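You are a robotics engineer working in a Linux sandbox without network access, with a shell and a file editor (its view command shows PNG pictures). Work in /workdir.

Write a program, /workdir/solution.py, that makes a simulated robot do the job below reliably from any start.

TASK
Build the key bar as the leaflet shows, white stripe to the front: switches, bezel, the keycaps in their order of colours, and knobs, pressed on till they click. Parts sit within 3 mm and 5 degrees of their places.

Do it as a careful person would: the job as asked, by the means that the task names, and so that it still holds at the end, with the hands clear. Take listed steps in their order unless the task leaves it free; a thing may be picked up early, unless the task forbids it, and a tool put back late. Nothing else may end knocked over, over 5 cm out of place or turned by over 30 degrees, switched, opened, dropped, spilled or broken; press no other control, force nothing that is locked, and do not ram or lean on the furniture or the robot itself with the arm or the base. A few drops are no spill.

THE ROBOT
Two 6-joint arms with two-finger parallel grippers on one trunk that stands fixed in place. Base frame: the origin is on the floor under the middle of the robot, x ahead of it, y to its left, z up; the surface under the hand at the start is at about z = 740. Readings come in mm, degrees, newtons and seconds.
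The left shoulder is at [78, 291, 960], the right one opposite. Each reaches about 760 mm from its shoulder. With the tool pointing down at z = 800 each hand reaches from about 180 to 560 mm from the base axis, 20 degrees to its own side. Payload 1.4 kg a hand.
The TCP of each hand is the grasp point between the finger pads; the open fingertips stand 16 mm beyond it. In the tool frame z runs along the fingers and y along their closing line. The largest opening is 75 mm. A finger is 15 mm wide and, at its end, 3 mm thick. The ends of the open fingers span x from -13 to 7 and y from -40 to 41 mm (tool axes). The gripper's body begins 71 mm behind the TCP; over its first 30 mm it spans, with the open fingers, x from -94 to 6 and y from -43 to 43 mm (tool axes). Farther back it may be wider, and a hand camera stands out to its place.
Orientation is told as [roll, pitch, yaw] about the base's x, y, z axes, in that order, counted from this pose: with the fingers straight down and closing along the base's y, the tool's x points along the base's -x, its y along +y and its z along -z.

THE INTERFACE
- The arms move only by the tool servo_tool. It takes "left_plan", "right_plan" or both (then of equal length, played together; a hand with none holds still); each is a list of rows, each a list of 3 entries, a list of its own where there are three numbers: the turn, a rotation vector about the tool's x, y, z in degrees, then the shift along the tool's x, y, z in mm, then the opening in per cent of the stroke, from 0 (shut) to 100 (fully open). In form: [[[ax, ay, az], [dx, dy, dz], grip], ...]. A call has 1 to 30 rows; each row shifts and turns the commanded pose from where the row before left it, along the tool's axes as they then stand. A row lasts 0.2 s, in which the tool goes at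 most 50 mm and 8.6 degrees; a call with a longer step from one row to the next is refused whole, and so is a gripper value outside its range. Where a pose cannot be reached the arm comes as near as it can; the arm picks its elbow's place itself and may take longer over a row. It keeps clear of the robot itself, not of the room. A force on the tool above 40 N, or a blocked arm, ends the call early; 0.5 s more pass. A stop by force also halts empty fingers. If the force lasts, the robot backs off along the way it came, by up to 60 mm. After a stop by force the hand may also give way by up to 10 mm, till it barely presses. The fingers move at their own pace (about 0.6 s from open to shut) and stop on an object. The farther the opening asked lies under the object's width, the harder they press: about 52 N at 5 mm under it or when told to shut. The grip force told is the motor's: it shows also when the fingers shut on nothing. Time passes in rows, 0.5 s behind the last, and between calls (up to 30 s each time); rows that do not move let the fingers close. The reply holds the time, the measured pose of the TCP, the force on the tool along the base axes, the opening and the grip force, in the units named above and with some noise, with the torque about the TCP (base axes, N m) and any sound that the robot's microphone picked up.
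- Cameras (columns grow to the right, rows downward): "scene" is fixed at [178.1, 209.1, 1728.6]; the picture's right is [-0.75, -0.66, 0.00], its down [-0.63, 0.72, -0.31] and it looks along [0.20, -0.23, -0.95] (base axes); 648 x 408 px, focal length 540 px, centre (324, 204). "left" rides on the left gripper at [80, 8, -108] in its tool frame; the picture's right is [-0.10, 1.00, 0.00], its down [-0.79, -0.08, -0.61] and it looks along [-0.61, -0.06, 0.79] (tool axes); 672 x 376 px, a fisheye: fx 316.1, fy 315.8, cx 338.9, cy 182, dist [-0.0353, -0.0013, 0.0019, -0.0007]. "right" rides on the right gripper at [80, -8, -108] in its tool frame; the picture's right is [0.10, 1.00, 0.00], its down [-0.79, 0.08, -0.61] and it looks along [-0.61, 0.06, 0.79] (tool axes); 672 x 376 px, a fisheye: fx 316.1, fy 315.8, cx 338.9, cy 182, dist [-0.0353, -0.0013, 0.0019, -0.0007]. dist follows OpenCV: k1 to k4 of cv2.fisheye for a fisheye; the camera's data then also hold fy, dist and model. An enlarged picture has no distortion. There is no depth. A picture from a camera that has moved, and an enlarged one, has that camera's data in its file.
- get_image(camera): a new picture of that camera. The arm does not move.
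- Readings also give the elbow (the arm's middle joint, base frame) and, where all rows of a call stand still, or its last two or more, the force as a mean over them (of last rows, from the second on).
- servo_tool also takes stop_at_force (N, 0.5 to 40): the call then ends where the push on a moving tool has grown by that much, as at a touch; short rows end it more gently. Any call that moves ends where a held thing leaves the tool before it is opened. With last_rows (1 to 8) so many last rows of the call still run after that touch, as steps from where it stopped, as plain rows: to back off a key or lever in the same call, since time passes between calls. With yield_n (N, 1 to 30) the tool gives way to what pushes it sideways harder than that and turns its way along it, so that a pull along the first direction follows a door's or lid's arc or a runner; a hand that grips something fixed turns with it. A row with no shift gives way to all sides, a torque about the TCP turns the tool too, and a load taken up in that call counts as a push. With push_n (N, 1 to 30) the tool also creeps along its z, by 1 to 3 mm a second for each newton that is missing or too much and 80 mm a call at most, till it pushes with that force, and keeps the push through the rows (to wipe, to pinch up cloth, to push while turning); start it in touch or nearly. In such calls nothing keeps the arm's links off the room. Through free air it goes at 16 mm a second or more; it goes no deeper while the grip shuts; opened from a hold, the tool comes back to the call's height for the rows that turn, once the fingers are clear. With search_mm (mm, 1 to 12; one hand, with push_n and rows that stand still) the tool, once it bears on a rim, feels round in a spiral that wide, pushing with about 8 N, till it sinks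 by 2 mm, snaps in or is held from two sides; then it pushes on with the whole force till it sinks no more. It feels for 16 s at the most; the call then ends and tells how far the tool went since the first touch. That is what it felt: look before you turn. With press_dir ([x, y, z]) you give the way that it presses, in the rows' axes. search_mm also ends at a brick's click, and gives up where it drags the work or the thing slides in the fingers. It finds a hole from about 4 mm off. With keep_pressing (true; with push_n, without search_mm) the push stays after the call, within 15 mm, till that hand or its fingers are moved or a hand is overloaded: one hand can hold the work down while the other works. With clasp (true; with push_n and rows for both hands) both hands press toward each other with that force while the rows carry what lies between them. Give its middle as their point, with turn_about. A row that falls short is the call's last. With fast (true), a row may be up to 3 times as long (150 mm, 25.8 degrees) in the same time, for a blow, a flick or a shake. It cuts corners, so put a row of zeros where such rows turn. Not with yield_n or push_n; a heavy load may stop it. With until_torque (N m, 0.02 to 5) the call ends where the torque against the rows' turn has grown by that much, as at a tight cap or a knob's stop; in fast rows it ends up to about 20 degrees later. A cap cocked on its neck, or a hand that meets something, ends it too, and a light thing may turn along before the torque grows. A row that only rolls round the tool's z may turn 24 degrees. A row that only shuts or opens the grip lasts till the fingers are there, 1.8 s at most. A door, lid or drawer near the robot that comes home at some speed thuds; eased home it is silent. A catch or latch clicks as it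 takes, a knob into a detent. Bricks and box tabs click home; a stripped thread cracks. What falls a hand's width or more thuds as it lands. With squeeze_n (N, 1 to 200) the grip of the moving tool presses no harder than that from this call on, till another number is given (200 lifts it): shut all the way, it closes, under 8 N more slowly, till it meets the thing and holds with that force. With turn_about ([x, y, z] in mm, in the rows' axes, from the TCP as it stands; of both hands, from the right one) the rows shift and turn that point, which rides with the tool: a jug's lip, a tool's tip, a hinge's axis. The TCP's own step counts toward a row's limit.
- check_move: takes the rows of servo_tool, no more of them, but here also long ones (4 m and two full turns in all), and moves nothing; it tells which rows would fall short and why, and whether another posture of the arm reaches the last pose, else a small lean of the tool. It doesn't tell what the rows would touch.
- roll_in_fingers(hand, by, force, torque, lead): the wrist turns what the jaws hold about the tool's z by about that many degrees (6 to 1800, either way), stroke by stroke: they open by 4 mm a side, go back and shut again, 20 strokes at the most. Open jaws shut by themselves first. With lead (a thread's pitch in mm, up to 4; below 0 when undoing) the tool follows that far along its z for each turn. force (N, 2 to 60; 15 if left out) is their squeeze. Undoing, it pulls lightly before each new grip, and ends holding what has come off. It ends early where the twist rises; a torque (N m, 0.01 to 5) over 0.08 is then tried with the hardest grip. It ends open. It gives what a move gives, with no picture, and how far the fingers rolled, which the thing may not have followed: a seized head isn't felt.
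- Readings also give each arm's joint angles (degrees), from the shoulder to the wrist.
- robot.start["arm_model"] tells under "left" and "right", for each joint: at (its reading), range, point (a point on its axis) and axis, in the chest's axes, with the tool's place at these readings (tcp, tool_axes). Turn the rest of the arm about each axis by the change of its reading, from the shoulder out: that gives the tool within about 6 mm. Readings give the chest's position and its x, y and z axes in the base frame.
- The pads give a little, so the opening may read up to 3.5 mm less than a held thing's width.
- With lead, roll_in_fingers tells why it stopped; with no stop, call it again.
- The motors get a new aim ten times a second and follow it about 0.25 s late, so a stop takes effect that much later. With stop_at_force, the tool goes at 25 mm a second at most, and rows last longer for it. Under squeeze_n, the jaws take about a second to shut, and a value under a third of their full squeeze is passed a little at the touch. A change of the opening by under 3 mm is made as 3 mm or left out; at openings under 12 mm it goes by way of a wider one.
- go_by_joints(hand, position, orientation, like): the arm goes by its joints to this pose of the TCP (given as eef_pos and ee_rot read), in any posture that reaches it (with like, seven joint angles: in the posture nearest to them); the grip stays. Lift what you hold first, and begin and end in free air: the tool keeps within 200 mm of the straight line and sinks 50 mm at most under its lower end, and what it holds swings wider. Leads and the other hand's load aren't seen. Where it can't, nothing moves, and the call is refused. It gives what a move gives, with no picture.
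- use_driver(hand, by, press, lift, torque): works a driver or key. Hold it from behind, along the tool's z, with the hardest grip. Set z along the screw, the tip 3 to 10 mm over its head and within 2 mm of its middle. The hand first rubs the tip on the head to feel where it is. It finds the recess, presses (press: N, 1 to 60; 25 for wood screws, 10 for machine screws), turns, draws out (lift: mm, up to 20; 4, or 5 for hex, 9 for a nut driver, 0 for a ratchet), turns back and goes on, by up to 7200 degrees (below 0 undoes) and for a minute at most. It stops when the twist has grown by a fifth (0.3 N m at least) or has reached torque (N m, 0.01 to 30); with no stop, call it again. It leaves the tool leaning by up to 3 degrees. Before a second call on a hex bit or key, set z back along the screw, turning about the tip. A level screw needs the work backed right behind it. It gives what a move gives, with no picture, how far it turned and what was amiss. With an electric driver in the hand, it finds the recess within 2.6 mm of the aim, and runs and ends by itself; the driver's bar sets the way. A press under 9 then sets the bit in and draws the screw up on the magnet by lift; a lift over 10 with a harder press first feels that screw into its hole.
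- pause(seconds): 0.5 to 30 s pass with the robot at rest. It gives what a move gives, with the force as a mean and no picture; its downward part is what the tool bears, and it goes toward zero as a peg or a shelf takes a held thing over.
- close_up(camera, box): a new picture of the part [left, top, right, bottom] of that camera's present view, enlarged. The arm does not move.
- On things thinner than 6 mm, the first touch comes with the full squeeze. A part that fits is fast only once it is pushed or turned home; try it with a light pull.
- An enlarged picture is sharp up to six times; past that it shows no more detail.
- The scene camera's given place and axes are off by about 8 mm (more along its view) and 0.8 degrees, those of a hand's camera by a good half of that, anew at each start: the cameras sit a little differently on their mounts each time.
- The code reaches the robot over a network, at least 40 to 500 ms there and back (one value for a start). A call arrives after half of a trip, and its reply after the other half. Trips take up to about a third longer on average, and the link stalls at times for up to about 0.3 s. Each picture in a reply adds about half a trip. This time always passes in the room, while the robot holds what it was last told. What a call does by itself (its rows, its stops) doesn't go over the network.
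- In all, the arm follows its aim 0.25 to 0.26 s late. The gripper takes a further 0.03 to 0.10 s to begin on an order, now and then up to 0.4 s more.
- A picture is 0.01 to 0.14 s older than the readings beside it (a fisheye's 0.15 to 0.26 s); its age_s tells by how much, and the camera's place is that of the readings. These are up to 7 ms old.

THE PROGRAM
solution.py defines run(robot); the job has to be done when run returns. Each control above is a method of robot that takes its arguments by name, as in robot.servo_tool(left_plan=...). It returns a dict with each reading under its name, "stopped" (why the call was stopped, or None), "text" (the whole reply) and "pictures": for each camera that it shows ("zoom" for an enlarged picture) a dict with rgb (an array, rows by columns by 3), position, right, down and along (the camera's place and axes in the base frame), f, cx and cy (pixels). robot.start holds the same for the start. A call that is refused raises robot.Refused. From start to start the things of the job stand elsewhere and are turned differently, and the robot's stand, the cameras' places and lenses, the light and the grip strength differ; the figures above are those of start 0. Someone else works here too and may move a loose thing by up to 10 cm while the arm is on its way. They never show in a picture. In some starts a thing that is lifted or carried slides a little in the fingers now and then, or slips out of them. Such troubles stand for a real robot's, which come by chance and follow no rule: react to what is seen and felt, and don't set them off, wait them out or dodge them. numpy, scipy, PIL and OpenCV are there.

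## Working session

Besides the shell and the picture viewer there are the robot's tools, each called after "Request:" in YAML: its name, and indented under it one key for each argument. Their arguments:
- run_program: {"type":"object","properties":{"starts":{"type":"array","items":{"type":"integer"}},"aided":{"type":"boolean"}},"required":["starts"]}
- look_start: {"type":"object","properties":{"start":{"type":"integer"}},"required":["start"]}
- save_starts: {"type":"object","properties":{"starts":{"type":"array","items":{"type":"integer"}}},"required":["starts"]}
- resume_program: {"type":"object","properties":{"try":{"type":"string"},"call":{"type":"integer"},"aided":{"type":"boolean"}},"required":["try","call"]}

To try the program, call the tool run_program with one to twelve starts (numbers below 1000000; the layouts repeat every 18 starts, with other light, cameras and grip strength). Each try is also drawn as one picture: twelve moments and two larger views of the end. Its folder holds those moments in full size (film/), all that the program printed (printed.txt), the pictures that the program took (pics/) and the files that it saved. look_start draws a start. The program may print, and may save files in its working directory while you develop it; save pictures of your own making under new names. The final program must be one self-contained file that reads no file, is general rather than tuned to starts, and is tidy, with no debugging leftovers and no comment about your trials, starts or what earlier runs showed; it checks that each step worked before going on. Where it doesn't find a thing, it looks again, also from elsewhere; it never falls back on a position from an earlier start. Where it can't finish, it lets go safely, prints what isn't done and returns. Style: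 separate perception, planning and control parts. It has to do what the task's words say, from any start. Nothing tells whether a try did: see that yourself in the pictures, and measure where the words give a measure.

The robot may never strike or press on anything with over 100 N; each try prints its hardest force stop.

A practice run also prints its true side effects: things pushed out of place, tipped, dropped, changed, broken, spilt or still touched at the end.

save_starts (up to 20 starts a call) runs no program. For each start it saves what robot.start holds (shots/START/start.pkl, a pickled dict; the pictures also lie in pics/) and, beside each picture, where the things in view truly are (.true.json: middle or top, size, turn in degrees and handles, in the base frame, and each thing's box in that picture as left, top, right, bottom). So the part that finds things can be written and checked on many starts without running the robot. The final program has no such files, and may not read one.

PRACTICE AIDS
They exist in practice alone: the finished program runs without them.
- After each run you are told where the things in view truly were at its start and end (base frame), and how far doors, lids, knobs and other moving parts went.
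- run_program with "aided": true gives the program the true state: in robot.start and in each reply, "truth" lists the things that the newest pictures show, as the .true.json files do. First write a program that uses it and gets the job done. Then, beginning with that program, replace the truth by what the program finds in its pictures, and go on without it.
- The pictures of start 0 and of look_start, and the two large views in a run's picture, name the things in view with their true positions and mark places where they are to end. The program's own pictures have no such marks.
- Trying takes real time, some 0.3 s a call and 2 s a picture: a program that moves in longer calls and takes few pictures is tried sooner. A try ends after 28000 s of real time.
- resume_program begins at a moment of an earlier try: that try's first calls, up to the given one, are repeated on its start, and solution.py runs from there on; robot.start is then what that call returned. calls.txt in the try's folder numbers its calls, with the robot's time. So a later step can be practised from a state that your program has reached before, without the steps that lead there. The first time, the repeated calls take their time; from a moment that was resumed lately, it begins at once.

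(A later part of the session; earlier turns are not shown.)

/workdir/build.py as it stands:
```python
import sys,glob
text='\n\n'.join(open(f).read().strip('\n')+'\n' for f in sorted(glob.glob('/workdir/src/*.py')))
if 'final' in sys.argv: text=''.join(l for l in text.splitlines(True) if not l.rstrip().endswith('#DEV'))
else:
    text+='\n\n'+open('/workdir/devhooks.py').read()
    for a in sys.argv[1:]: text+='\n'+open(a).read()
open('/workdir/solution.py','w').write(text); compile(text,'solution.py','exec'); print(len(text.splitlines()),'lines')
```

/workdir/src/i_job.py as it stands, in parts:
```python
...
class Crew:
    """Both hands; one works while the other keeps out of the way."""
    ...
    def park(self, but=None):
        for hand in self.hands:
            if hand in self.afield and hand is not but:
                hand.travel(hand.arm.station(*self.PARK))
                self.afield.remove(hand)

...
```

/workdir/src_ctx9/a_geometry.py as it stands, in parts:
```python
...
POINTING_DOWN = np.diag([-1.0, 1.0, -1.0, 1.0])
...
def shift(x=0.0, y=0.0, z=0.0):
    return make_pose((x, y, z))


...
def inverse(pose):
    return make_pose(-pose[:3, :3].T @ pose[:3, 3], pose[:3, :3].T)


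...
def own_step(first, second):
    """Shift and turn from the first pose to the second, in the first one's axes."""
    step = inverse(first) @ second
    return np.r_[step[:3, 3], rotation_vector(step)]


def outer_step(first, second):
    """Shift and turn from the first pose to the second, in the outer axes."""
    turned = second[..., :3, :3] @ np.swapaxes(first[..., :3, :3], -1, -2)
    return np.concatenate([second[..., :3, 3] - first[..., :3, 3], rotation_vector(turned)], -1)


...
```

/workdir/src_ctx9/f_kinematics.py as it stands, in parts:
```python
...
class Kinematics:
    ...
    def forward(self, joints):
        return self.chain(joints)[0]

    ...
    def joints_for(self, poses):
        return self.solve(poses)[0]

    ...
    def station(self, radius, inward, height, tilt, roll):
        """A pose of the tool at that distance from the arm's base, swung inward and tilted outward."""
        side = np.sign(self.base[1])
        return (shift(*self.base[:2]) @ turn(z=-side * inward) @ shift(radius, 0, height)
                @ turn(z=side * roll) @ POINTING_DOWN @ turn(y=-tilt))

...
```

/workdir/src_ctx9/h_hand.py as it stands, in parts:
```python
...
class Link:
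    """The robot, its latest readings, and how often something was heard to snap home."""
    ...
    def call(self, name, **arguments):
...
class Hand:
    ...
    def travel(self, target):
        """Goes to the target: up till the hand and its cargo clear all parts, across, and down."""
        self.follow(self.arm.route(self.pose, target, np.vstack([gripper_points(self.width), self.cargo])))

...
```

View /workdir/runs/044_start31/film/06_621s.png

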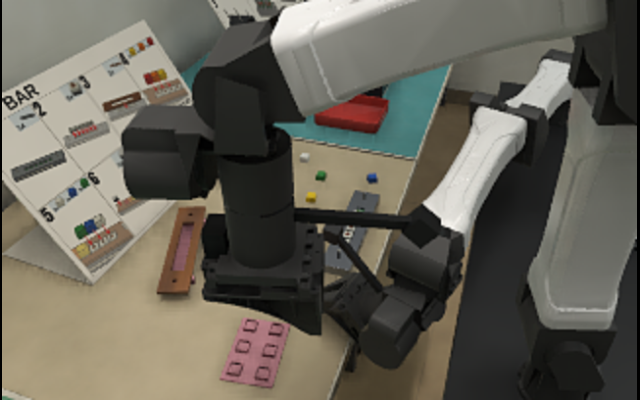

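View /workdir/start0/pics/000_scene.png

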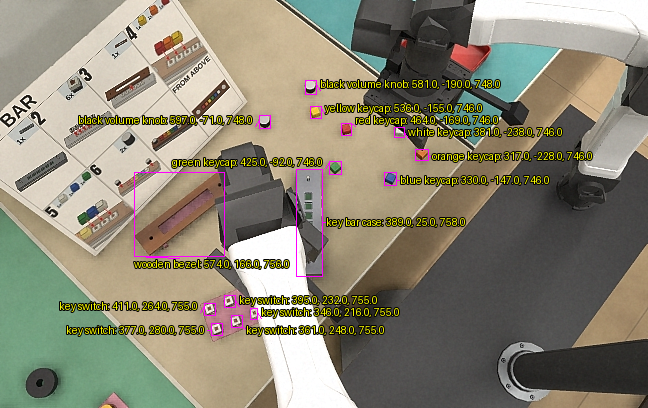

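```bash
cd /workdir && cat > x_reach.py <<'E'
def run(robot):
    link=Link(robot); crew=Crew(link); L,R=crew.hands
    def check(hand,poses):
        rows=[];c=hand.command
        for p in poses:
            s=own_step(c,p); rows.append([s[3:].tolist(),s[:3].tolist(),50]); c=p
        try: r=robot.check_move(**{hand.side+'_plan':rows})
        except robot.Refused as e: return 'REFUSED '+str(e)
        return r['text']
    crew.park()
    j0=np.array([72.65,84.48,23.87,71.42,123.27,-91.72]); T=R.arm.forward(j0)
    R.travel(shift(z=30)@T)
    print(check(R,[shift(z=-z)@T for z in range(0,44,4)]))
    L.travel(L.arm.station(240,-55,990,0,0))
    print('FAR PARK'); print(check(R,[shift(z=-z)@T for z in range(0,44,4)]))
    for a in (3,6,10,15):
        Ta=R.arm.forward(j0-(a,0,0,0,0,0)); print('YAW',72.65-a); print(check(R,[Ta]+[shift(z=-z)@Ta for z in range(0,64,6)]))
    for a in (-3,-6,-10):
        Ta=R.arm.forward(j0-(a,0,0,0,0,0)); print('YAW',72.65-a); print(check(R,[shift(z=30)@Ta]+[shift(z=-z)@Ta for z in range(-30,34,6)]))
    # resync
    R.travel(R.arm.station(380,26,950,10,0))
    print('before',outer_step(R.command,R.read_pose))
    far=R.arm.station(700,26,950,10,0); s=own_step(R.command,far)/10
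    r=robot.servo_tool(right_plan=[[s[3:].tolist(),s[:3].tolist(),50]]*10); print(r['text']); print({k:v for k,v in r.items() if k not in('text','pictures')})
    link.readings={**link.readings,**r}
    goal=R.arm.station(380,26,950,10,0)
    rot=Rotation.from_matrix((goal@inverse(POINTING_DOWN))[:3,:3]).as_euler('xyz',degrees=True)
    r=link.call('go_by_joints',hand='right',position=goal[:3,3].tolist(),orientation=rot.tolist()); print(r['text'])
    R.command=goal; print('after',outer_step(R.command,R.read_pose),R.read_joints-R.arm.joints_for(goal))
    for st in [(300,38,1000,0,30),(380,26,950,10,0),(460,14,1000,20,0),(380,26,950,10,0)]:
        R.travel(R.arm.station(*st)); print('then',R.read_joints-R.model.joints_for(R.command))
    for st in [(300,38,1000,0,30),(380,26,950,10,0),(460,14,1000,20,0),(380,26,950,10,0)]:
        L.travel(L.arm.station(*st)) if st[1]<0 else None
    print(check(R,[R.command]))
    print(check(R,[shift(x=400)@R.command]))
E
python3 build.py x_reach.py
```

```text
2519 lines
```

Request:
run_program:
  starts: [0]

```text
start 0: the program ran to its end; ended at 31 s after 23 calls; force stops 0; side effects: none; picture: runs/045_start0/film.png
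truly, at the start (base frame, mm): key bar case middle [389.0, 25.0, 758.0], turned -47.0 degrees; wooden bezel middle [574.0, 166.0, 756.0], turned -97.0 degrees; key switch middle [377.0, 280.0, 755.0], turned -116.0 degrees; key switch middle [361.0, 248.0, 755.0], turned -116.0 degrees; key switch middle [346.0, 216.0, 755.0], turned -116.0 degrees; key switch middle [411.0, 264.0, 755.0], turned -116.0 degrees; key switch middle [395.0, 232.0, 755.0], turned -116.0 degrees; key switch middle [380.0, 199.0, 755.0], turned -116.0 degrees; red keycap middle [464.0, -169.0, 746.0], turned -122.0 degrees; orange keycap middle [317.0, -228.0, 746.0], turned 87.0 degrees; yellow keycap middle [536.0, -155.0, 746.0], turned -117.0 degrees; green keycap middle [425.0, -92.0, 746.0], turned -96.0 degrees; blue keycap middle [330.0, -147.0, 746.0], turned -76.0 degrees; white keycap middle [381.0, -238.0, 746.0], turned -57.0 degrees; black volume knob middle [597.0, -71.0, 748.0], turned -78.0 degrees; black volume knob middle [581.0, -190.0, 748.0], turned -119.0 degrees
truly, at the end (base frame, mm): key bar case middle [389.0, 25.0, 758.0], turned -47.0 degrees; wooden bezel middle [574.0, 166.0, 756.0], turned -97.0 degrees; key switch middle [377.0, 280.0, 755.0], turned -116.0 degrees; key switch middle [361.0, 248.0, 755.0], turned -116.0 degrees; key switch middle [346.0, 216.0, 755.0], turned -116.0 degrees; key switch middle [411.0, 264.0, 755.0], turned -116.0 degrees; key switch middle [395.0, 232.0, 755.0], turned -116.0 degrees; key switch middle [380.0, 199.0, 755.0], turned -116.0 degrees; red keycap middle [464.0, -169.0, 746.0], turned -122.0 degrees; orange keycap middle [317.0, -228.0, 746.0], turned 87.0 degrees; yellow keycap middle [536.0, -155.0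, 746.0], turned -117.0 degrees; green keycap middle [425.0, -92.0, 746.0], turned -96.0 degrees; blue keycap middle [330.0, -147.0, 746.0], turned -76.0 degrees; white keycap middle [381.0, -238.0, 746.0], turned -57.0 degrees; black volume knob middle [597.0, -71.0, 748.0], turned -78.0 degrees; black volume knob middle [581.0, -190.0, 748.0], turned -119.0 degrees
0
right_joint angles: [25.8, 57.8, 0.0, 22.6, 83.5, 89.9, 0.1]
right_elbow: [279.1, -194.2, 1101.1]
right hand out of reach, approached as far as the arm can: row 4 (row 4: joint 4 at its end (1 is at the shoulder); short by 28.0 mm and 0.0 degrees)
right joints allow a turn about the tool's z of: [120.0, -120.0]
chest position: [-0.1, -0.1, 960.0]
chest axes: [[1.0, 0.0, 0.0], [0.0, 1.0, 0.0], [0.0, 0.0, 1.0]]
{'stopped': None, 'time_s': 22.8, 'left_eef_pos': [198.0, 496.6, 989.6], 'left_ee_rot': [0.6, -0.3, 55.7], 'left_force': [-1.1, -1.6, -0.5], 'left_ft_torque': [0.05, -0.01, -0.02], 'left_gripper_width': 75.1, 'left_grip_force': 0.0, 'left_joint angles': [-54.7, 2.3, 0.0, 100.0, 77.4, 90.6, 1.0], 'left_elbow': [78.0, 325.0, 1223.9], 'right_eef_pos': [509.2, -81.9, 957.6], 'right_ee_rot': [0.1, -16.1, 25.7], 'right_force': [-3.3, -1.9, -1.5], 'right_ft_torque': [0.11, -0.19, 0.04], 'right_gripper_width': 38.1, 'right_grip_force': 0.0, 'right_joint angles': [25.8, 57.8, 0.0, 22.6, 83.5, 89.9, 0.1], 'right_elbow': [279.1, -194.2, 1101.1], 'right hand out of reach, approached as far as the arm can': 'row 4 (row 4: joint 4 at its end (1 is at the shoulder); short by 28.0 mm and 0.0 degrees)', "right joints allow a turn about the tool's z of": [120.0, -120.0], 'chest position': [-0.1, -0.1, 960.0], 'chest axes': [[1.0, 0.0, 0.0], [0.0, 1.0, 0.0], [0.0, 0.0, 1.0]]}
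time_s: 24.3
left_eef_pos: [198.1, 496.6, 989.7]
left_ee_rot: [0.6, -0.3, 55.7]
left_force: [-0.1, -1.2, -0.2]
left_ft_torque: [0.05, 0.0, -0.01]
left_gripper_width: 75.1
left_grip_force: 0.0
left_joint angles: [-54.7, 2.3, 0.0, 99.9, 77.4, 90.6, 1.0]
left_elbow: [78.0, 325.0, 1223.9]
right_eef_pos: [399.2, -134.2, 944.9]
right_ee_rot: [0.1, -8.0, 25.9]
right_force: [2.4, 1.0, 1.6]
right_ft_torque: [0.0, 0.02, 0.02]
right_gripper_width: 38.1
right_grip_force: 0.0
right_joint angles: [26.0, 26.0, 0.0, 79.7, 66.3, 89.9, 0.1]
right_elbow: [182.0, -241.0, 1197.0]
chest position: [-0.1, -0.1, 960.0]
chest axes: [[1.0, 0.0, 0.0], [0.0, 1.0, 0.0], [0.0, 0.0, 1.0]]
after [-2.18 -0.67 -5.1  -0.79  1.84 -0.08] [ 0.    1.52 -0.99  1.47 -0.09  0.1 ]
then [-0.3   1.13 -0.93 -0.28  0.27 -0.42]
then [ 0.22 -0.52  0.5   0.17  0.49  0.43]
then [ 0.23 -0.92  1.11 -1.03  0.3  -0.32]
then [-0.01  1.21 -0.68  0.52  0.33 -0.18]
every row is in reach
right hand would fall short: row 1 (row 1: joint 4 at its end (1 is at the shoulder); short by 292.0 mm and 0.0 degrees; no clear posture reaches the last pose from here)
```

```bash
cd /workdir && head -22 runs/045_start0/printed.txt | cut -c1-300; cat runs/045_start0/log.txt | cut -c1-200
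```

```text
every row is in reach
FAR PARK
every row is in reach
YAW 69.65
every row is in reach
YAW 66.65
every row is in reach
YAW 62.650000000000006
every row is in reach
YAW 57.650000000000006
every row is in reach
YAW 75.65
right hand would fall short: row 12 (row 12: the arm would meet the robot's body; short by 4.0 mm and 0.0 degrees; no clear posture reaches the last pose from here; it does with the tool turned by [11.0, 8.0, 6.0] degrees about the base axes)
YAW 78.65
right hand would fall short: row 1, 2, 3, 4, 5, 6, 7, 8, 9, 10, 11, 12 (row 1: the arm would meet the robot's body; short by 12.0 mm and 1.0 degrees; no clear posture reaches the last pose from here; it does with the tool turned by [21.0, 18.0, 11.0] degrees about the base axes)
YAW 82.65
right hand would fall short: row 1, 2, 3, 4, 5, 6, 7, 8, 9, 10, 11, 12 (row 1: the arm would meet the robot's body; short by 52.0 mm and 5.0 degrees; no clear posture reaches the last pose from here)
before [-1.64  2.17 -3.82 -0.05  1.03  0.66]
time_s: 22.8
left_eef_pos: [198.0, 496.6, 989.6]
left_ee_rot: [0.6, -0.3, 55.7]
left_force: [-1.1, -1.6, -0.5]
      2.0 l n7 [289.4 363.6 959.3] F [ 2. -1.  0.] w 75.1 
      4.0 r n7 [ 291.  -361.5  959.7] F [ 2. -0.  0.] w 75.1 
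      10.7 r n30 [354.9 151.4 816.9] F [-2. -4.  1.] w 75.1 
      11.9 r n3 [340.2 175.6 805.8] F [-2. -4.  0.] w 75.1 
      14.3 l n8 [198.2 496.2 989.3] F [ 1. -0.  0.] w 75.1 
      21.4 r n27 [ 400.7 -133.9  948.2] F [2. 1. 1.] w 75.1 
      25.9 r n5 [ 296.7 -114.8  999.5] F [3. 2. 1.] w 75.1 
      27.6 r n5 [ 403.1 -133.6  949.1] F [-1. -0. -0.] w 75.1 
      29.2 r n5 [ 506.8 -190.   999.4] F [-5. -1. -3.] w 75.1 
      30.8 r n5 [ 401.  -132.1  947.4] F [3. 0. 1.] w 75.1 
```

```bash
cd /workdir && cat src/e_things.py
```

```text
# ======================================================================================
# Perception: recognising things, and measuring them from near
# ======================================================================================

@dataclass(eq=False)
class Thing:
    """A part that lies loose, or the case with what has been fitted to it."""
    kind: Kind
    shape: Shape
    pose: np.ndarray
    support: float

    @property
    def upright(self):
        return self.kind.long or tilt_of(self.pose) < 25

    @property
    def propped(self):
        return self.kind.long and tilt_of(self.pose) > 7

    @property
    def middle(self):
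        return carry(self.pose, self.shape.middle)

    @property
    def corners(self):
        return carry(self.pose, self.shape.corners)

    @property
    def bottom(self):
        return self.corners[:, 2].min()

    @property
    def frame(self):
        """The frame for its grips: level with the thing's own y, at its origin or, if it is tipped,
        under its middle. A propped thing's leans with it."""
        position = self.pose[:3, 3] if self.upright else (*self.middle[:2], self.bottom)
        return self.pose if self.propped else make_pose(position, (0, 0, bearing(self.pose[:3, 1]) - 90))

    def resting_pose(self, eye):
        """The pose in which it looks the same from the eye and rests on its support."""
        pose = levelled(self.pose) if self.upright and not self.propped else self.pose
        return settled(self.shape, pose, eye, self.support)

    @property
    def holds(self):
        """A thing that does not lie level is gripped wherever the fingers get at it, to be set down anew."""
        if self.propped:
            return [replace(hold, heights=(np.interp(share, (0, 1), hold.heights), hold.heights[1]), final=False,
                            play=play, cost=hold.cost + 2 * share + 20 / play)
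                    for hold in self.kind.holds for share in (0, 0.35) for play in (12, 21)]
        if self.upright:
            return self.kind.holds
        top, width, length = np.ptp(self.corners[:, 2]), self.kind.holds[0].width, np.ptp(self.shape.corners[:, 2])
        bands = [(2.5, 13), (top - 7.5, top)]
        across = [Hold(0, (0, 180), width, band, False, cost=index) for index, band in enumerate(bands)]
        endwise = [Hold(0, (90, 270), length, band, False, cost=2 + index) for index, band in enumerate(bands)]
        return across[:1 if self.kind.round else 2] + endwise * (abs(tilt_of(self.pose) - 90) < 20)


def settled(shape, pose, eye, support):
    """The pose slid along the line of sight till the shape rests at the support's height."""
    ray = carry(pose, shape.middle) - eye
    gap = carry(pose, shape.corners)[:, 2].min() - support
    return shift(*(-ray * gap / ray[2])) @ pose


def spun_level(kind, pose):
    """Of the poses in which a tipped thing looks the same, the one whose y lies most level."""
    spins = [pose @ turn(z=angle) for angle in range(0, 360, 1 if kind.round else kind.period)]
    return pose if kind.long or not 20 < tilt_of(pose) < 170 else min(spins, key=lambda spun: spun[2, 0])


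def convincing(fit, kind):
    return fit.support > 0.55 and fit.length > (200 if kind.long else 25)


def vetted(picture, fit, kind, blockers):
    """A middling fit of a part of one hue counts only if the picture shows that hue there."""
    if kind.hue is None or fit.support > 0.85:
        return fit
    points = carry(fit.pose, kind.shape.middle + lattice(*[(-4, 0, 4)] * 3))
    masks = hue_masks(tints(sample(picture.rgb, picture.project(points)[None]))[0, :, :2] - TAN)
    agrees, shown = masks[kind.hue] | (kind.hue == "grey") & masks["mat"], unhidden(picture.eye, points, blockers)
    log("   hue", kind.name, round(fit.support, 2), (agrees & shown).sum(), shown.sum())  #DEV
    return fit if (agrees & shown).sum() >= 0.3 * shown.sum() else Fit(fit.pose)


def try_as(picture, patch, thing, leans, blockers):
    """Fits the thing to the patch, upright or in any of these leans; a long one's height is in doubt, too."""
    shape, kind = thing.shape, thing.kind
    yaws = (-5, 0, 5) if kind.long else range(0, 360 if leans else kind.period, 20 if len(leans) > 3 else 15)
    heights = thing.support + np.array((-28, -14, 0, 14, 28) if kind.long else [0])
    guesses = [settled(shape, patch.pose @ turn(z=yaw) @ lean @ shift(*-shape.middle), picture.eye, height)
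               for lean in leans or [turn()] for yaw in yaws for height in heights]
    prior = prior_of((20, 20, 10), (8, 8, 10) if leans else (3, 3, 10))
    count = 3 + 3 * kind.long + min(len(leans), 4)
    fit = search_shape(picture, shape, guesses, prior, blockers, 21 if kind.long else 9, count)
    for reach in (4, 1) if kind.long else (1,):
        if fit.support > 0.4:
            fit = better(fit_shape(picture, shape, fit.pose, prior, blockers, reach), fit, 1.05)
    return fit


def recognise(picture, patch, shape_of_bar, blockers, disturbed):
    """The thing that explains the patch best, with its fit. Upright things are tried first, then tipped
    ones, and if things may have been disturbed, those that lie askew; these have to fit clearly better."""
    trials = ([(kind, [], False) for kind in patch.kinds]
              + [(kind, [turn(y=tip) for tip in kind.tipped], False) for kind in patch.kinds if kind.tipped]
              + [(kind, kind.askew, True) for kind in patch.kinds if disturbed])
    thing, best = None, Fit(patch.pose)
    for kind, leans, askew in trials:
        if best.support > (0.7 if leans and tilt_of(best.pose) < 7 else 0.78 if askew else 0.85):
            break
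        support = TABLE if kind is CASE else patch.support
        shape = shape_of_bar if kind is CASE else kind.shape if leans or kind.long else kind.shape_on(support)
        fit = try_as(picture, patch, Thing(kind, shape, patch.pose, support), leans, blockers)
        if convincing(fit, kind) and fit.merit > best.merit * (1.15 if askew else 1) and fit.support > 0.62 * askew:
            fit.pose = spun_level(kind, fit.pose)
            thing, best = Thing(kind, shape, fit.pose, support), fit
    log("   seen", patch.pose[:2, 3], patch.support, patch.kinds[0].name, "->", thing and thing.kind.name, round(best.support, 2), round(best.length), round(tilt_of(best.pose)))  #DEV
    shot("seen", picture, [(thing.shape, best.pose)] if thing else [(Shape().add_line(rectangle(*patch.size, 0), UP), patch.pose)], blockers, best.support < 0.7, patch=patch)  #DEV
    return thing and (thing, best)


def stripe_evidence(picture, case, blockers):
    """Up to 1 if the stripe is where this pose of the case has it, down to -1 if it is on the other side."""
    eye = carry(inverse(case), picture.eye)
    side = np.sign(eye[1])
    points = carry(case, lattice((-10.2, -3.5), [side * BAR_WIDTH / 2], np.arange(-45, 46, 3))[:, ::-1])
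    pixels = picture.project(points)
    shown = (picture.contains(pixels) & unhidden(picture.eye, points, blockers)).reshape(2, -1).all(0)
    if abs(eye[1]) - BAR_WIDTH / 2 < 0.27 * norm(eye) or shown.mean() < 0.5:
        return 0.0
    stripe, above = sample(picture.colours(), pixels.reshape(2, -1, 2))[:, shown, 0]
    log("   stripe", side, round((abs(eye[1]) - 24) / norm(eye), 2), np.median(stripe), np.median(above))  #DEV
    return float(-side * np.clip((np.median(stripe / np.maximum(above, 1)) - 1.12) / 0.14, -1, 1))


def find_again(picture, thing, blockers, radius):
    """Fits a thing that should lie within that radius of where it was last seen.
    The bar looks much the same a key farther on; that is believed only if it fits clearly better."""
    kind = thing.kind
    turning = radius >= 5 and not (kind.round and thing.upright)
    guesses = swivelled(thing.pose, np.array([-1, 0, 1] if turning else [0]) * (radius / 4 if kind.long else 10))
    lean = 0.7 if thing.upright and not thing.propped else 4
    fit = Fit(thing.pose)
    for lifts, height, count in (([0], 1.2, 3), ((-4, -2, 0, 2, 4), 6, 9)):
        if fit.support < 0.7:
            lifted = [shift(z=lift) @ guess for guess in guesses for lift in lifts]
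            prior = prior_of((radius, radius, height), (lean, lean, 1 + radius / 2))
            prior += kind.round * prior_of((np.inf,) * 3, (np.inf, np.inf, 0.05), thing.pose)
            fit = better(fit, search_shape(picture, thing.shape, lifted, prior, blockers, radius, count), 1.1)
    if kind is CASE and radius >= 5:
        rivals = [search_shape(picture, thing.shape, [fit.pose @ shift(PITCH * keys)], prior, blockers, 3, 1)
                  for keys in (-2, -1, 1, 2)]
        log("   rivals", np.array([rival.merit / max(fit.merit, 1) for rival in rivals]))  #DEV
        fit = better(fit, max(rivals, key=lambda rival: rival.merit), 1.3)
    return vetted(picture, fit, kind, blockers)


def believed(thing, fitted, eye, point):
    """The fitted pose; but a thing that is seen edge-on shows only the direction to that point of it,
    and keeps its distance and its turn."""
    if eye[2] > thing.corners[:, 2].max() + 20:
        return fitted
    ray = unit(carry(fitted @ inverse(thing.pose), point) - eye)
    return shift(*(eye + ray * norm(point - eye) - point)) @ thing.pose


def follow_bar(picture, shape, pose, blockers):
    """Fits the bar in a near picture, taken a small move after the last."""
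    fit = fit_shape(picture, shape, pose, prior_of((1.2, 1.2, 0.6), (0.4, 0.4, 0.7)), blockers, 2.5)
    if fit.support < 0.75:
        prior = prior_of((4, 3, 1.2), (0.5, 0.5, 1))
        fit = better(fit, search_shape(picture, shape, [pose], prior, blockers, 7, 5), 1.1)
    return fit


def squared(shape, held):
    """The pose of a held shape once the fingers have turned its nearest axis into their closing line."""
    axis = max(held[:3, :3].T, key=lambda axis: abs(axis[1]))
    across = np.cross(axis * np.sign(axis[1]), (0, 1, 0))
    middle = carry(held, shape.middle)
    return make_pose(middle, unit(across) * np.degrees(np.arcsin(norm(across)))) @ shift(*-middle) @ held


@dataclass
class Miss:
    """How far a part is from its place on the bar: level in all, across the bar, and above."""
    aside: float
    across: float
    height: float


def miss_of(kind, place, pose):
    """The miss of a part at this pose in the bar's frame; of a long one, at its worse end."""
    points = lattice(SHAFTS if kind.long else [0], [0], [0])
    misses = carry(pose, points) - carry(place, points)
    return Miss(np.linalg.norm(misses[:, :2], axis=1).max(), np.abs(misses[:, 1]).max(), misses[:, 2].max())


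def height_on_seat(picture, seat, rest, case, blockers):
    """How high over the seat its part lies, or None if it is not there; `rest` is the bar's shape without it."""
    shape = seat.shape
    base = fit_shape(picture, rest, case, prior_of((2, 2, 1), (0.7, 0.7, 1)), blockers + [(shape, case @ seat.pose)], 2.5)
    case = base.pose if base.support > 0.5 else case
    place = case @ seat.pose
    fit = fit_shape(picture, shape, place, prior_of((0.5, 0.5, 2), (1, 1, 2)), blockers + [(rest, case)])
    fit = vetted(picture, fit, seat.kind, blockers)
    miss = miss_of(seat.kind, seat.pose, inverse(case) @ fit.pose)
    across_sight = norm(np.cross((fit.pose - place)[:3, 3], unit(place[:3, 3] - picture.eye)))
    log("   inspect", seat.kind.name, outer_step(seat.pose, inverse(case) @ fit.pose), round(fit.support, 2), round(fit.length), "bar", round(base.support, 2))  #DEV
    shot("inspect", picture, [(shape, fit.pose), (rest, base.pose)], blockers)  #DEV
    return miss.height if fit.support > 0.5 and (miss.aside < 2 or across_sight < 2 and not seat.kind.long) else None


def find_in_hand(picture, shape, tool, held, blockers):
    """Fits a held part; tells also whether it has slid away from where it was held.
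    In the hand's shadow its colour may not show."""
    prior = prior_of((0.25, 0.25, 0.25), (0.7, 0.7, 1.5), tool)
    steady = fit_shape(picture, shape, tool @ held, prior, blockers, 1.0)
    if steady.support < 0.55:
        steady = better(steady, fit_shape(picture, shape.uncued(), tool @ held, prior, blockers, 1.0), 2.0)
    if steady.support > 0.8:
        return steady, False
    ways = [tool[:3, 2]] + [-UP] * bool(tool[2, 2] > -0.97)
    guesses = [shift(*way * slide) @ tool @ held for way in ways for slide in range(-4, 15, 2)]
    slid = search_shape(picture, shape, guesses, prior_of((1, 0.3, 1.5), (0.7, 3, 1.5), tool), blockers, 2.5, 5)
    credible = slid.support > 0.6 or norm((slid.pose - steady.pose)[:3, 3]) < 6
    return (slid, True) if credible and slid.merit > 1.3 * steady.merit + 3 else (steady, False)


# ======================================================================================
# Perception: the scene as a whole
# ======================================================================================

@dataclass(eq=False)
class Sighting:
    """A thing as one view shows it; `seen` is its pose in the tool's frame."""
    thing: Thing
    fit: Fit
    seen: np.ndarray
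    stripe: float
    picture: Picture

    @property
    def rank(self):
        return self.fit.support ** 3 * self.picture.scale_at(self.thing.middle)

    def doubt(self, long, small):
        """The covariance of an error along the line of sight, as that share of the distance."""
        along = (self.thing.middle - self.picture.eye) * (long if self.thing.kind.long else small)
        return np.outer(along, along)

    def bottom_by(self, sightings):
        """The height of the thing's lowest corner, by where the lines of sight to it cross."""
        thing = self.thing
        same = [other for other in sightings
                if other.thing.kind is thing.kind and norm(other.thing.middle - thing.middle) < 25]
        weights = [np.linalg.inv(4 * np.eye(3) + other.doubt(0.005, 0.03)) for other in same]
        middle = np.linalg.solve(sum(weights), sum(weight @ other.thing.middle for weight, other in zip(weights, same)))
        return thing.bottom + middle[2] - thing.middle[2]


@dataclass(eq=False)
class View:
    """A hand camera's whole picture with the things recognised in it."""
    hand: object
    read_joints: np.ndarray
    picture: Picture
    gripper: Shape
    sightings: list = field(default_factory=list)

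    def top_view(self):
        """Places the picture and its things by the hand's present calibration."""
        tool = self.hand.arm.forward(self.read_joints + self.hand.offsets)
        self.picture.pose = tool @ self.hand.mount
        for sighting in self.sightings:
            sighting.thing.pose = tool @ sighting.seen
        return TopView(self.picture, [(self.gripper, tool)])


class Scene:
    """The case (`bar`), the loose parts, the heights of all else, and the mat's free ground.

    `stripe` tells how sure it is that the case's stripe is where its pose has it.
    """

    def __init__(self, views, seats):
        """The seats are those that hold their parts."""
        masks, edges = False, []
        for view in views:
            top = view.top_view()
            masks |= np.array([top.seen, top.masks["mat"], top.masks["pink"], top.paper, top.foreign])
            edges.append(top.front_edge())
        seen, mat, pink, paper, foreign = masks
        holders = footprint(*(GRID[part] for part in regions(smoothed(smoothed(pink & ~mat, 0, 6), 34, 20), 1000)))
        sightings = sorted((sighting for view in views for sighting in view.sightings), key=lambda found: -found.rank)
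        for sighting, bottom in [(sighting, sighting.bottom_by(sightings)) for sighting in sightings]:
            log("   bottom", sighting.thing.kind.name, sighting.thing.middle, round(sighting.thing.bottom, 1), round(bottom, 1))  #DEV
            self.put_down(sighting.thing, sighting.picture.eye, bottom, holders)
        self.bar, self.stripe = self.turned_by_stripe([found for found in sightings if found.thing.kind is CASE])
        self.loose = []
        for sighting in sightings:
            if self.is_new(sighting, seats) and not (foreign | paper)[cells_of(sighting.thing.middle)]:
                self.loose.append(sighting.thing)
        self.fixtures = self.fixture_heights(seen & ~mat, holders, paper)
        self.ground = smoothed(seen, 30, 0) & ~grown(foreign, 10) & (GRID[..., 0] > self.front_edge(edges) + 5)

    @staticmethod
    def put_down(thing, eye, bottom, holders):
        """Moves a sighted thing along the line of sight onto the table, a holder, or whatever else it lies on."""
        kind = thing.kind
        if thing.upright and not kind.long:
            inside = [holders[cells_of(carry(settled(kind.shape, thing.pose, eye, height), kind.shape.middle))]
                      for height in (TABLE, HOLDER)]
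            level, doubt = HOLDER if any(inside) else TABLE, 15
        else:
            on_holder = kind is BEZEL and not thing.propped and bottom > (TABLE + HOLDER) / 2
            level, doubt = HOLDER if on_holder else TABLE, 9 if kind.long else 5
        thing.support = level if bottom < level + doubt else bottom
        if thing.upright and kind is not CASE:
            thing.shape = kind.shape_on(thing.support)
        thing.pose = thing.resting_pose(eye)

    @staticmethod
    def turned_by_stripe(sightings):
        """The best sighting of the case, turned as the stripe tells, and how clearly it does."""
        if not sightings:
            return None, 0.0
        bar = sightings[0].thing
        along = bar.pose[:3, 0]
        evidence = sum(sighting.stripe * np.sign(sighting.thing.pose[:3, 0] @ along) for sighting in sightings)
        bar.pose = bar.pose @ turn(z=180 * (evidence < 0))
        return bar, abs(evidence)

    def is_new(self, sighting, seats):
        """Whether this is a loose part that has not been listed yet. Over the bar, a part has to lie
        on top of it, and is not loose if it stands on a seat."""
        thing, bar, eye = sighting.thing, self.bar, sighting.picture.eye
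        wanted = any(seat.kind is thing.kind for seat in SEATS if seat not in seats)
        listed = any(other.kind is thing.kind not in (SWITCH, KNOB) or norm(other.middle[:2] - thing.middle[:2]) < 15
                     for other in self.loose)
        if listed or not wanted:
            return False
        if bar is None or bar.propped:
            return True
        if thing.support < bar.pose[2, 3] - 6 and unhidden(eye, thing.middle[None], [(bar.shape, bar.pose)])[0]:
            return True
        ray = unit(thing.middle - eye)
        beside = [norm(np.cross(carry(bar.pose @ seat.pose, seat.kind.shape.middle) - eye, ray)) for seat in seats]
        seated = min(beside, default=np.inf) < (8 if thing.upright or sighting.fit.support < 0.75 else 0)
        return thing.bottom > bar.pose[2, 3] - 6 and sighting.fit.support > 0.7 and not seated

    def fixture_heights(self, not_mat, holders, paper):
        """The heights of the holders with their low borders, of the leaflet, and of what is not known."""
        things = footprint(*(thing.corners for thing in self.things))
        high = ~grown(~holders, 8) | footprint(
            *(thing.corners for thing in self.loose if thing.kind is BEZEL and thing.support == HOLDER))
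        unknown = smoothed(not_mat & ~grown(things | holders, 20), 0, 10)
        paper = paper & ~things
        return np.select([paper, unknown, high, holders],
                         [TABLE + 15 + 2 * distances_to(~paper), TABLE + 18, HOLDER - 0.6, TABLE + 4],
                         TABLE).astype(np.float32)

    @property
    def things(self):
        return self.loose + ([self.bar] if self.bar else [])

    def front_edge(self, edges):
        """Where the table begins; if that does not show clearly, at the nearest of the things."""
        clearness, edge = max(edges, key=lambda found: found[0])
        middles = np.array([thing.middle for thing in self.things] + [GRID[-1, 0]])
        log("   edge", round(clearness, 2), np.mean(edge))  #DEV
        if clearness < 0.05 or (middles[:, 0] < edge[cells_of(middles)[1]] - 10).any():
            return middles[:, 0].min() - 10
        return edge

    def note_seat(self, seat, height=None):
        """Notes that no part lies loose on the seat or, with a height, that its part does, that high over it."""
        place, shape = self.bar.pose @ seat.pose, seat.shape
        self.loose = [thing for thing in self.loose if thing.kind is not seat.kind
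                      or norm((thing.middle - carry(place, shape.middle))[:2]) > 12]
        if height is not None:
            pose = shift(z=max(height, 0)) @ place
            self.loose.append(Thing(seat.kind, shape, pose, carry(pose, shape.corners)[:, 2].min()))

    def avoid(self, points):
        """Notes that something unknown lies under these points."""
        self.fixtures = np.maximum(self.fixtures, footprint(points) * np.float32(TABLE + 18))

    def heights(self, without=()):
        """The height at each cell, with these things left out."""
        heights = self.fixtures.copy()
        for thing in set(self.things) - set(without):
            for vertices, _ in thing.shape.solids:
                corners = carry(thing.pose, vertices)
                heights = np.maximum(heights, footprint(corners) * np.float32(corners[:, 2].max()))
        return heights

    def room_on_mat(self, without, edge_bonus):
        """How far each cell is from the nearest obstacle; the mat's edge may be that much nearer."""
        room = np.minimum(distances_to(self.heights(without) > TABLE + 1), distances_to(~self.ground) + edge_bonus)
        return room * self.ground
```

```bash
cd /workdir && awk '/SEAT 5/{f=1} f' runs/044_start31/log.txt | grep 'stripe\|seen case\|THING case\|SETBACK\|_side\|work spot' | sed 's/  */ /g' | cut -c1-160 | head -80
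```

```text
SETBACK the switch did not come down on the table
THING case [350.59 8.08 760. ] yaw -89.3 tilt 0.0 740.0
 stripe -1.0 0.38 46.82083 30.391985
 stripe -1.0 0.4 49.26052 39.39246
THING case [349.51 8.5 760. ] yaw -89.5 tilt 0.0 740.0
work spot [349.51 8.5 760. ] yaw -89.5 tilt 0.0 15.4 stay 15.4
SETBACK the fingers did not come round the switch
THING case [350.11 10.3 760. ] yaw -89.1 tilt 0.0 740.0
 stripe -1.0 0.32 45.141285 29.914326
THING case [348.47 8.45 760. ] yaw -89.5 tilt 0.0 740.0
work spot [348.47 8.45 760. ] yaw -89.5 tilt 0.0 15.4 stay 15.4
SETBACK the fingers did not come round the switch
 stripe -1.0 0.44 39.480236 37.325798
 stripe -1.0 0.45 40.304424 37.8124
 stripe -1.0 0.45 39.644154 38.04935
 stripe -1.0 0.45 39.61941 37.802307
 stripe -1.0 0.45 39.73456 37.880184
 stripe -1.0 0.46 39.564426 38.247612
THING case [346.15 11.29 760. ] yaw 91.9 tilt 0.0 740.0
THING case [346.15 11.29 760. ] yaw 91.9 tilt 0.0 740.0
work spot [370. 30. 760.] yaw -90.0 tilt 0.0 51.5 stay inf
SETBACK the case is not where it was
 stripe -1.0 0.48 40.132942 37.098896
 stripe -1.0 0.48 39.678917 36.753704
 stripe -1.0 0.48 39.42992 36.629105
 stripe -1.0 0.48 38.673187 36.86721
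 stripe -1.0 0.49 39.498734 36.34126
 stripe -1.0 0.48 39.11531 37.181084
THING case [348.59 12.27 760. ] yaw 90.6 tilt 0.0 740.0
THING case [348.59 12.27 760. ] yaw 90.6 tilt 0.0 740.0
work spot [350. -10. 760.] yaw -90.0 tilt 0.0 39.4 stay inf
SETBACK the fingers did not come round the case
```

```bash
cd /workdir && awk '/SEAT 5/{f=1} f' runs/044_start31/log.txt | grep -B3 ' stripe -1' | sed 's/  */ /g' | cut -c1-160 | head -60; cat mont.py
```

```text
 > 264_view
 seen [354.5 -0.25] 740.0 case -> case 0.9 1180 0
 > 265_seen
 stripe -1.0 0.38 46.82083 30.391985
--
 > 275_view
 seen [352.54 2.74] 740.0 case -> case 0.85 1038 2
 > 276_seen
 stripe -1.0 0.4 49.26052 39.39246
--
 > 360_view
 seen [352.25 6.5 ] 740.0 case -> case 0.84 1086 0
 > 361_seen
 stripe -1.0 0.32 45.141285 29.914326
--
 > 384_view
 seen [353.25 4.34] 740.0 case -> case 0.77 964 2
 > 385_seen
 stripe -1.0 0.44 39.480236 37.325798
--
 > 389_view
 seen [351.81 3.5 ] 740.0 case -> case 0.77 959 2
 > 390_seen
 stripe -1.0 0.45 40.304424 37.8124
--
 > 394_view
 seen [352.25 4.25] 740.0 case -> case 0.75 940 3
 > 395_seen
 stripe -1.0 0.45 39.644154 38.04935
--
 > 396_view
 seen [352.25 5. ] 740.0 case -> case 0.8 991 2
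 > 397_seen
 stripe -1.0 0.45 39.61941 37.802307
--
 > 398_view
 seen [351.65 5. ] 740.0 case -> case 0.79 972 3
 > 399_seen
 stripe -1.0 0.45 39.73456 37.880184
--
 > 400_view
 seen [352.25 4.25] 740.0 case -> case 0.78 971 2
 > 401_seen
 stripe -1.0 0.46 39.564426 38.247612
--
 > 461_view
 seen [352.25 6.5 ] 740.0 case -> case 0.81 996 2
 > 462_seen
 stripe -1.0 0.48 40.132942 37.098896
--
 > 464_view
 seen [352.81 9.48] 740.0 case -> case 0.82 992 2
 > 465_seen
 stripe -1.0 0.48 39.678917 36.753704
--
 > 468_view
 seen [352.25 10.25] 740.0 case -> case 0.8 978 2
 > 469_seen
 stripe -1.0 0.48 39.42992 36.629105
--
import sys, cv2, numpy as np
def mont(files, cols, out, scale=1.0, labels=None):
    ims=[cv2.imread(f) if isinstance(f,str) else f for f in files]
    h=max(i.shape[0] for i in ims); w=max(i.shape[1] for i in ims)
    rows=(len(ims)+cols-1)//cols
    M=np.zeros((rows*h,cols*w,3),np.uint8)
    for k,i in enumerate(ims):
        r,c=divmod(k,cols); M[r*h:r*h+i.shape[0],c*w:c*w+i.shape[1]]=i
        if labels: cv2.putText(M,str(labels[k]),(c*w+5,r*h+20),cv2.FONT_HERSHEY_SIMPLEX,0.6,(0,255,255),2)
    if scale!=1: M=cv2.resize(M,None,fx=scale,fy=scale,interpolation=cv2.INTER_AREA if scale<1 else cv2.INTER_CUBIC)
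    cv2.imwrite(out,M)
if __name__=='__main__':
    import os
    mont(sys.argv[4:],int(sys.argv[2]),sys.argv[1],float(sys.argv[3]),labels=[os.path.basename(f)[:-4] for f in sys.argv[4:]])
```

```bash
cd /workdir && python3 mont.py view/a.png 2 1.0 runs/044_start31/{265,276,385,465}_seen.jpg; for d in runs/04[1-4]_start*; do echo $d $(grep '   stripe' $d/log.txt | awk '{printf "%s:%.2f(%.2f) ", $2, $4/$5, $3}'); done | cut -c1-330
```

```text
runs/041_start12 -1.0:1.00(0.70) -1.0:1.00(0.59) -1.0:0.99(0.52) -1.0:0.95(0.65)
runs/041_start27 -1.0:0.99(0.68) -1.0:1.00(0.62) -1.0:1.00(0.68) -1.0:1.00(0.61)
runs/041_start45 -1.0:0.99(0.68) -1.0:0.99(0.60) -1.0:0.98(0.66) -1.0:1.00(0.59) -1.0:0.99(0.70) -1.0:1.00(0.61)
runs/041_start9 -1.0:1.00(0.67) -1.0:1.00(0.60)
runs/042_start12 -1.0:0.99(0.70) -1.0:0.99(0.59) -1.0:0.99(0.52) -1.0:0.96(0.65)
runs/042_start27 -1.0:0.99(0.68) -1.0:0.99(0.62)
runs/043_start18 -1.0:1.74(0.58) -1.0:1.66(0.37) -1.0:1.66(0.40) -1.0:1.30(0.60) -1.0:1.41(0.61)
runs/043_start19 -1.0:1.61(0.37) -1.0:1.65(0.40) -1.0:1.58(0.32) -1.0:1.52(0.60) -1.0:1.63(0.30) -1.0:1.50(0.29) -1.0:1.61(0.31)
runs/043_start20 -1.0:1.67(0.64) -1.0:1.69(0.50) 1.0:0.95(0.29)
runs/043_start21 -1.0:1.71(0.63) -1.0:1.74(0.60) -1.0:1.80(0.66)
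runs/043_start22 -1.0:1.77(0.62) -1.0:1.77(0.59) -1.0:1.78(0.49) -1.0:1.74(0.38) -1.0:1.29(0.61) -1.0:1.32(0.61) -1.0:1.41(0.67)
runs/043_start23 -1.0:1.64(0.52) -1.0:1.70(0.39) -1.0:1.89(0.57) -1.0:1.54(0.32) -1.0:1.52(0.27) -1.0:1.61(0.35) -1.0:1.63(0.35)
runs/043_start27 -1.0:0.99(0.68) -1.0:1.00(0.62) -1.0:1.56(0.30) -1.0:1.57(0.32) -1.0:1.61(0.36) -1.0:1.59(0.33) -1.0:1.60(0.38) -1.0:1.54(0.35) -1.0:1.63(0.43) -1.0:1.60(0.31)
runs/043_start30 -1.0:0.99(0.53) -1.0:0.96(0.65)
runs/044_start19 -1.0:1.60(0.37) -1.0:1.64(0.40) -1.0:1.59(0.32) -1.0:1.51(0.62)
runs/044_start25 -1.0:1.41(0.59)
runs/044_start26 -1.0:0.99(0.61) -1.0:0.95(0.66)
runs/044_start29 -1.0:1.59(0.58) -1.0:1.63(0.42) -1.0:1.71(0.50)
runs/044_start31 -1.0:1.65(0.31) -1.0:1.52(0.37) -1.0:1.54(0.36) -1.0:1.54(0.38) -1.0:1.25(0.40) -1.0:1.51(0.32) -1.0:1.06(0.44) -1.0:1.07(0.45) -1.0:1.04(0.45) -1.0:1.05(0.45) -1.0:1.05(0.45) -1.0:1.03(0.46) -1.0:1.08(0.48) -1.0:1.08(0.48) -1.0:1.08(0.48) -1.0:1.05(0.48) -1.0:1.09(0.49) -1.0:1.05(0.48)
runs/044_start32 -1.0:0.98(0.41) -1.0:0.95(0.32) -1.0:0.97(0.37)
runs/044_start33 -1.0:1.67(0.45) -1.0:1.63(0.54) -1.0:1.69(0.37) -1.0:1.66(0.40) -1.0:1.71(0.45) -1.0:1.73(0.46) -1.0:1.77(0.49)
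runs/044_start34 -1.0:0.99(0.46) -1.0:0.98(0.35) -1.0:0.99(0.39) -1.0:0.94(0.39) -1.0:0.98(0.55) -1.0:0.98(0.46) -1.0:0.99(0.29) -1.0:0.93(0.47) -1.0:1.60(0.31) -1.0:1.58(0.33) -1.0:1.67(0.35)
```

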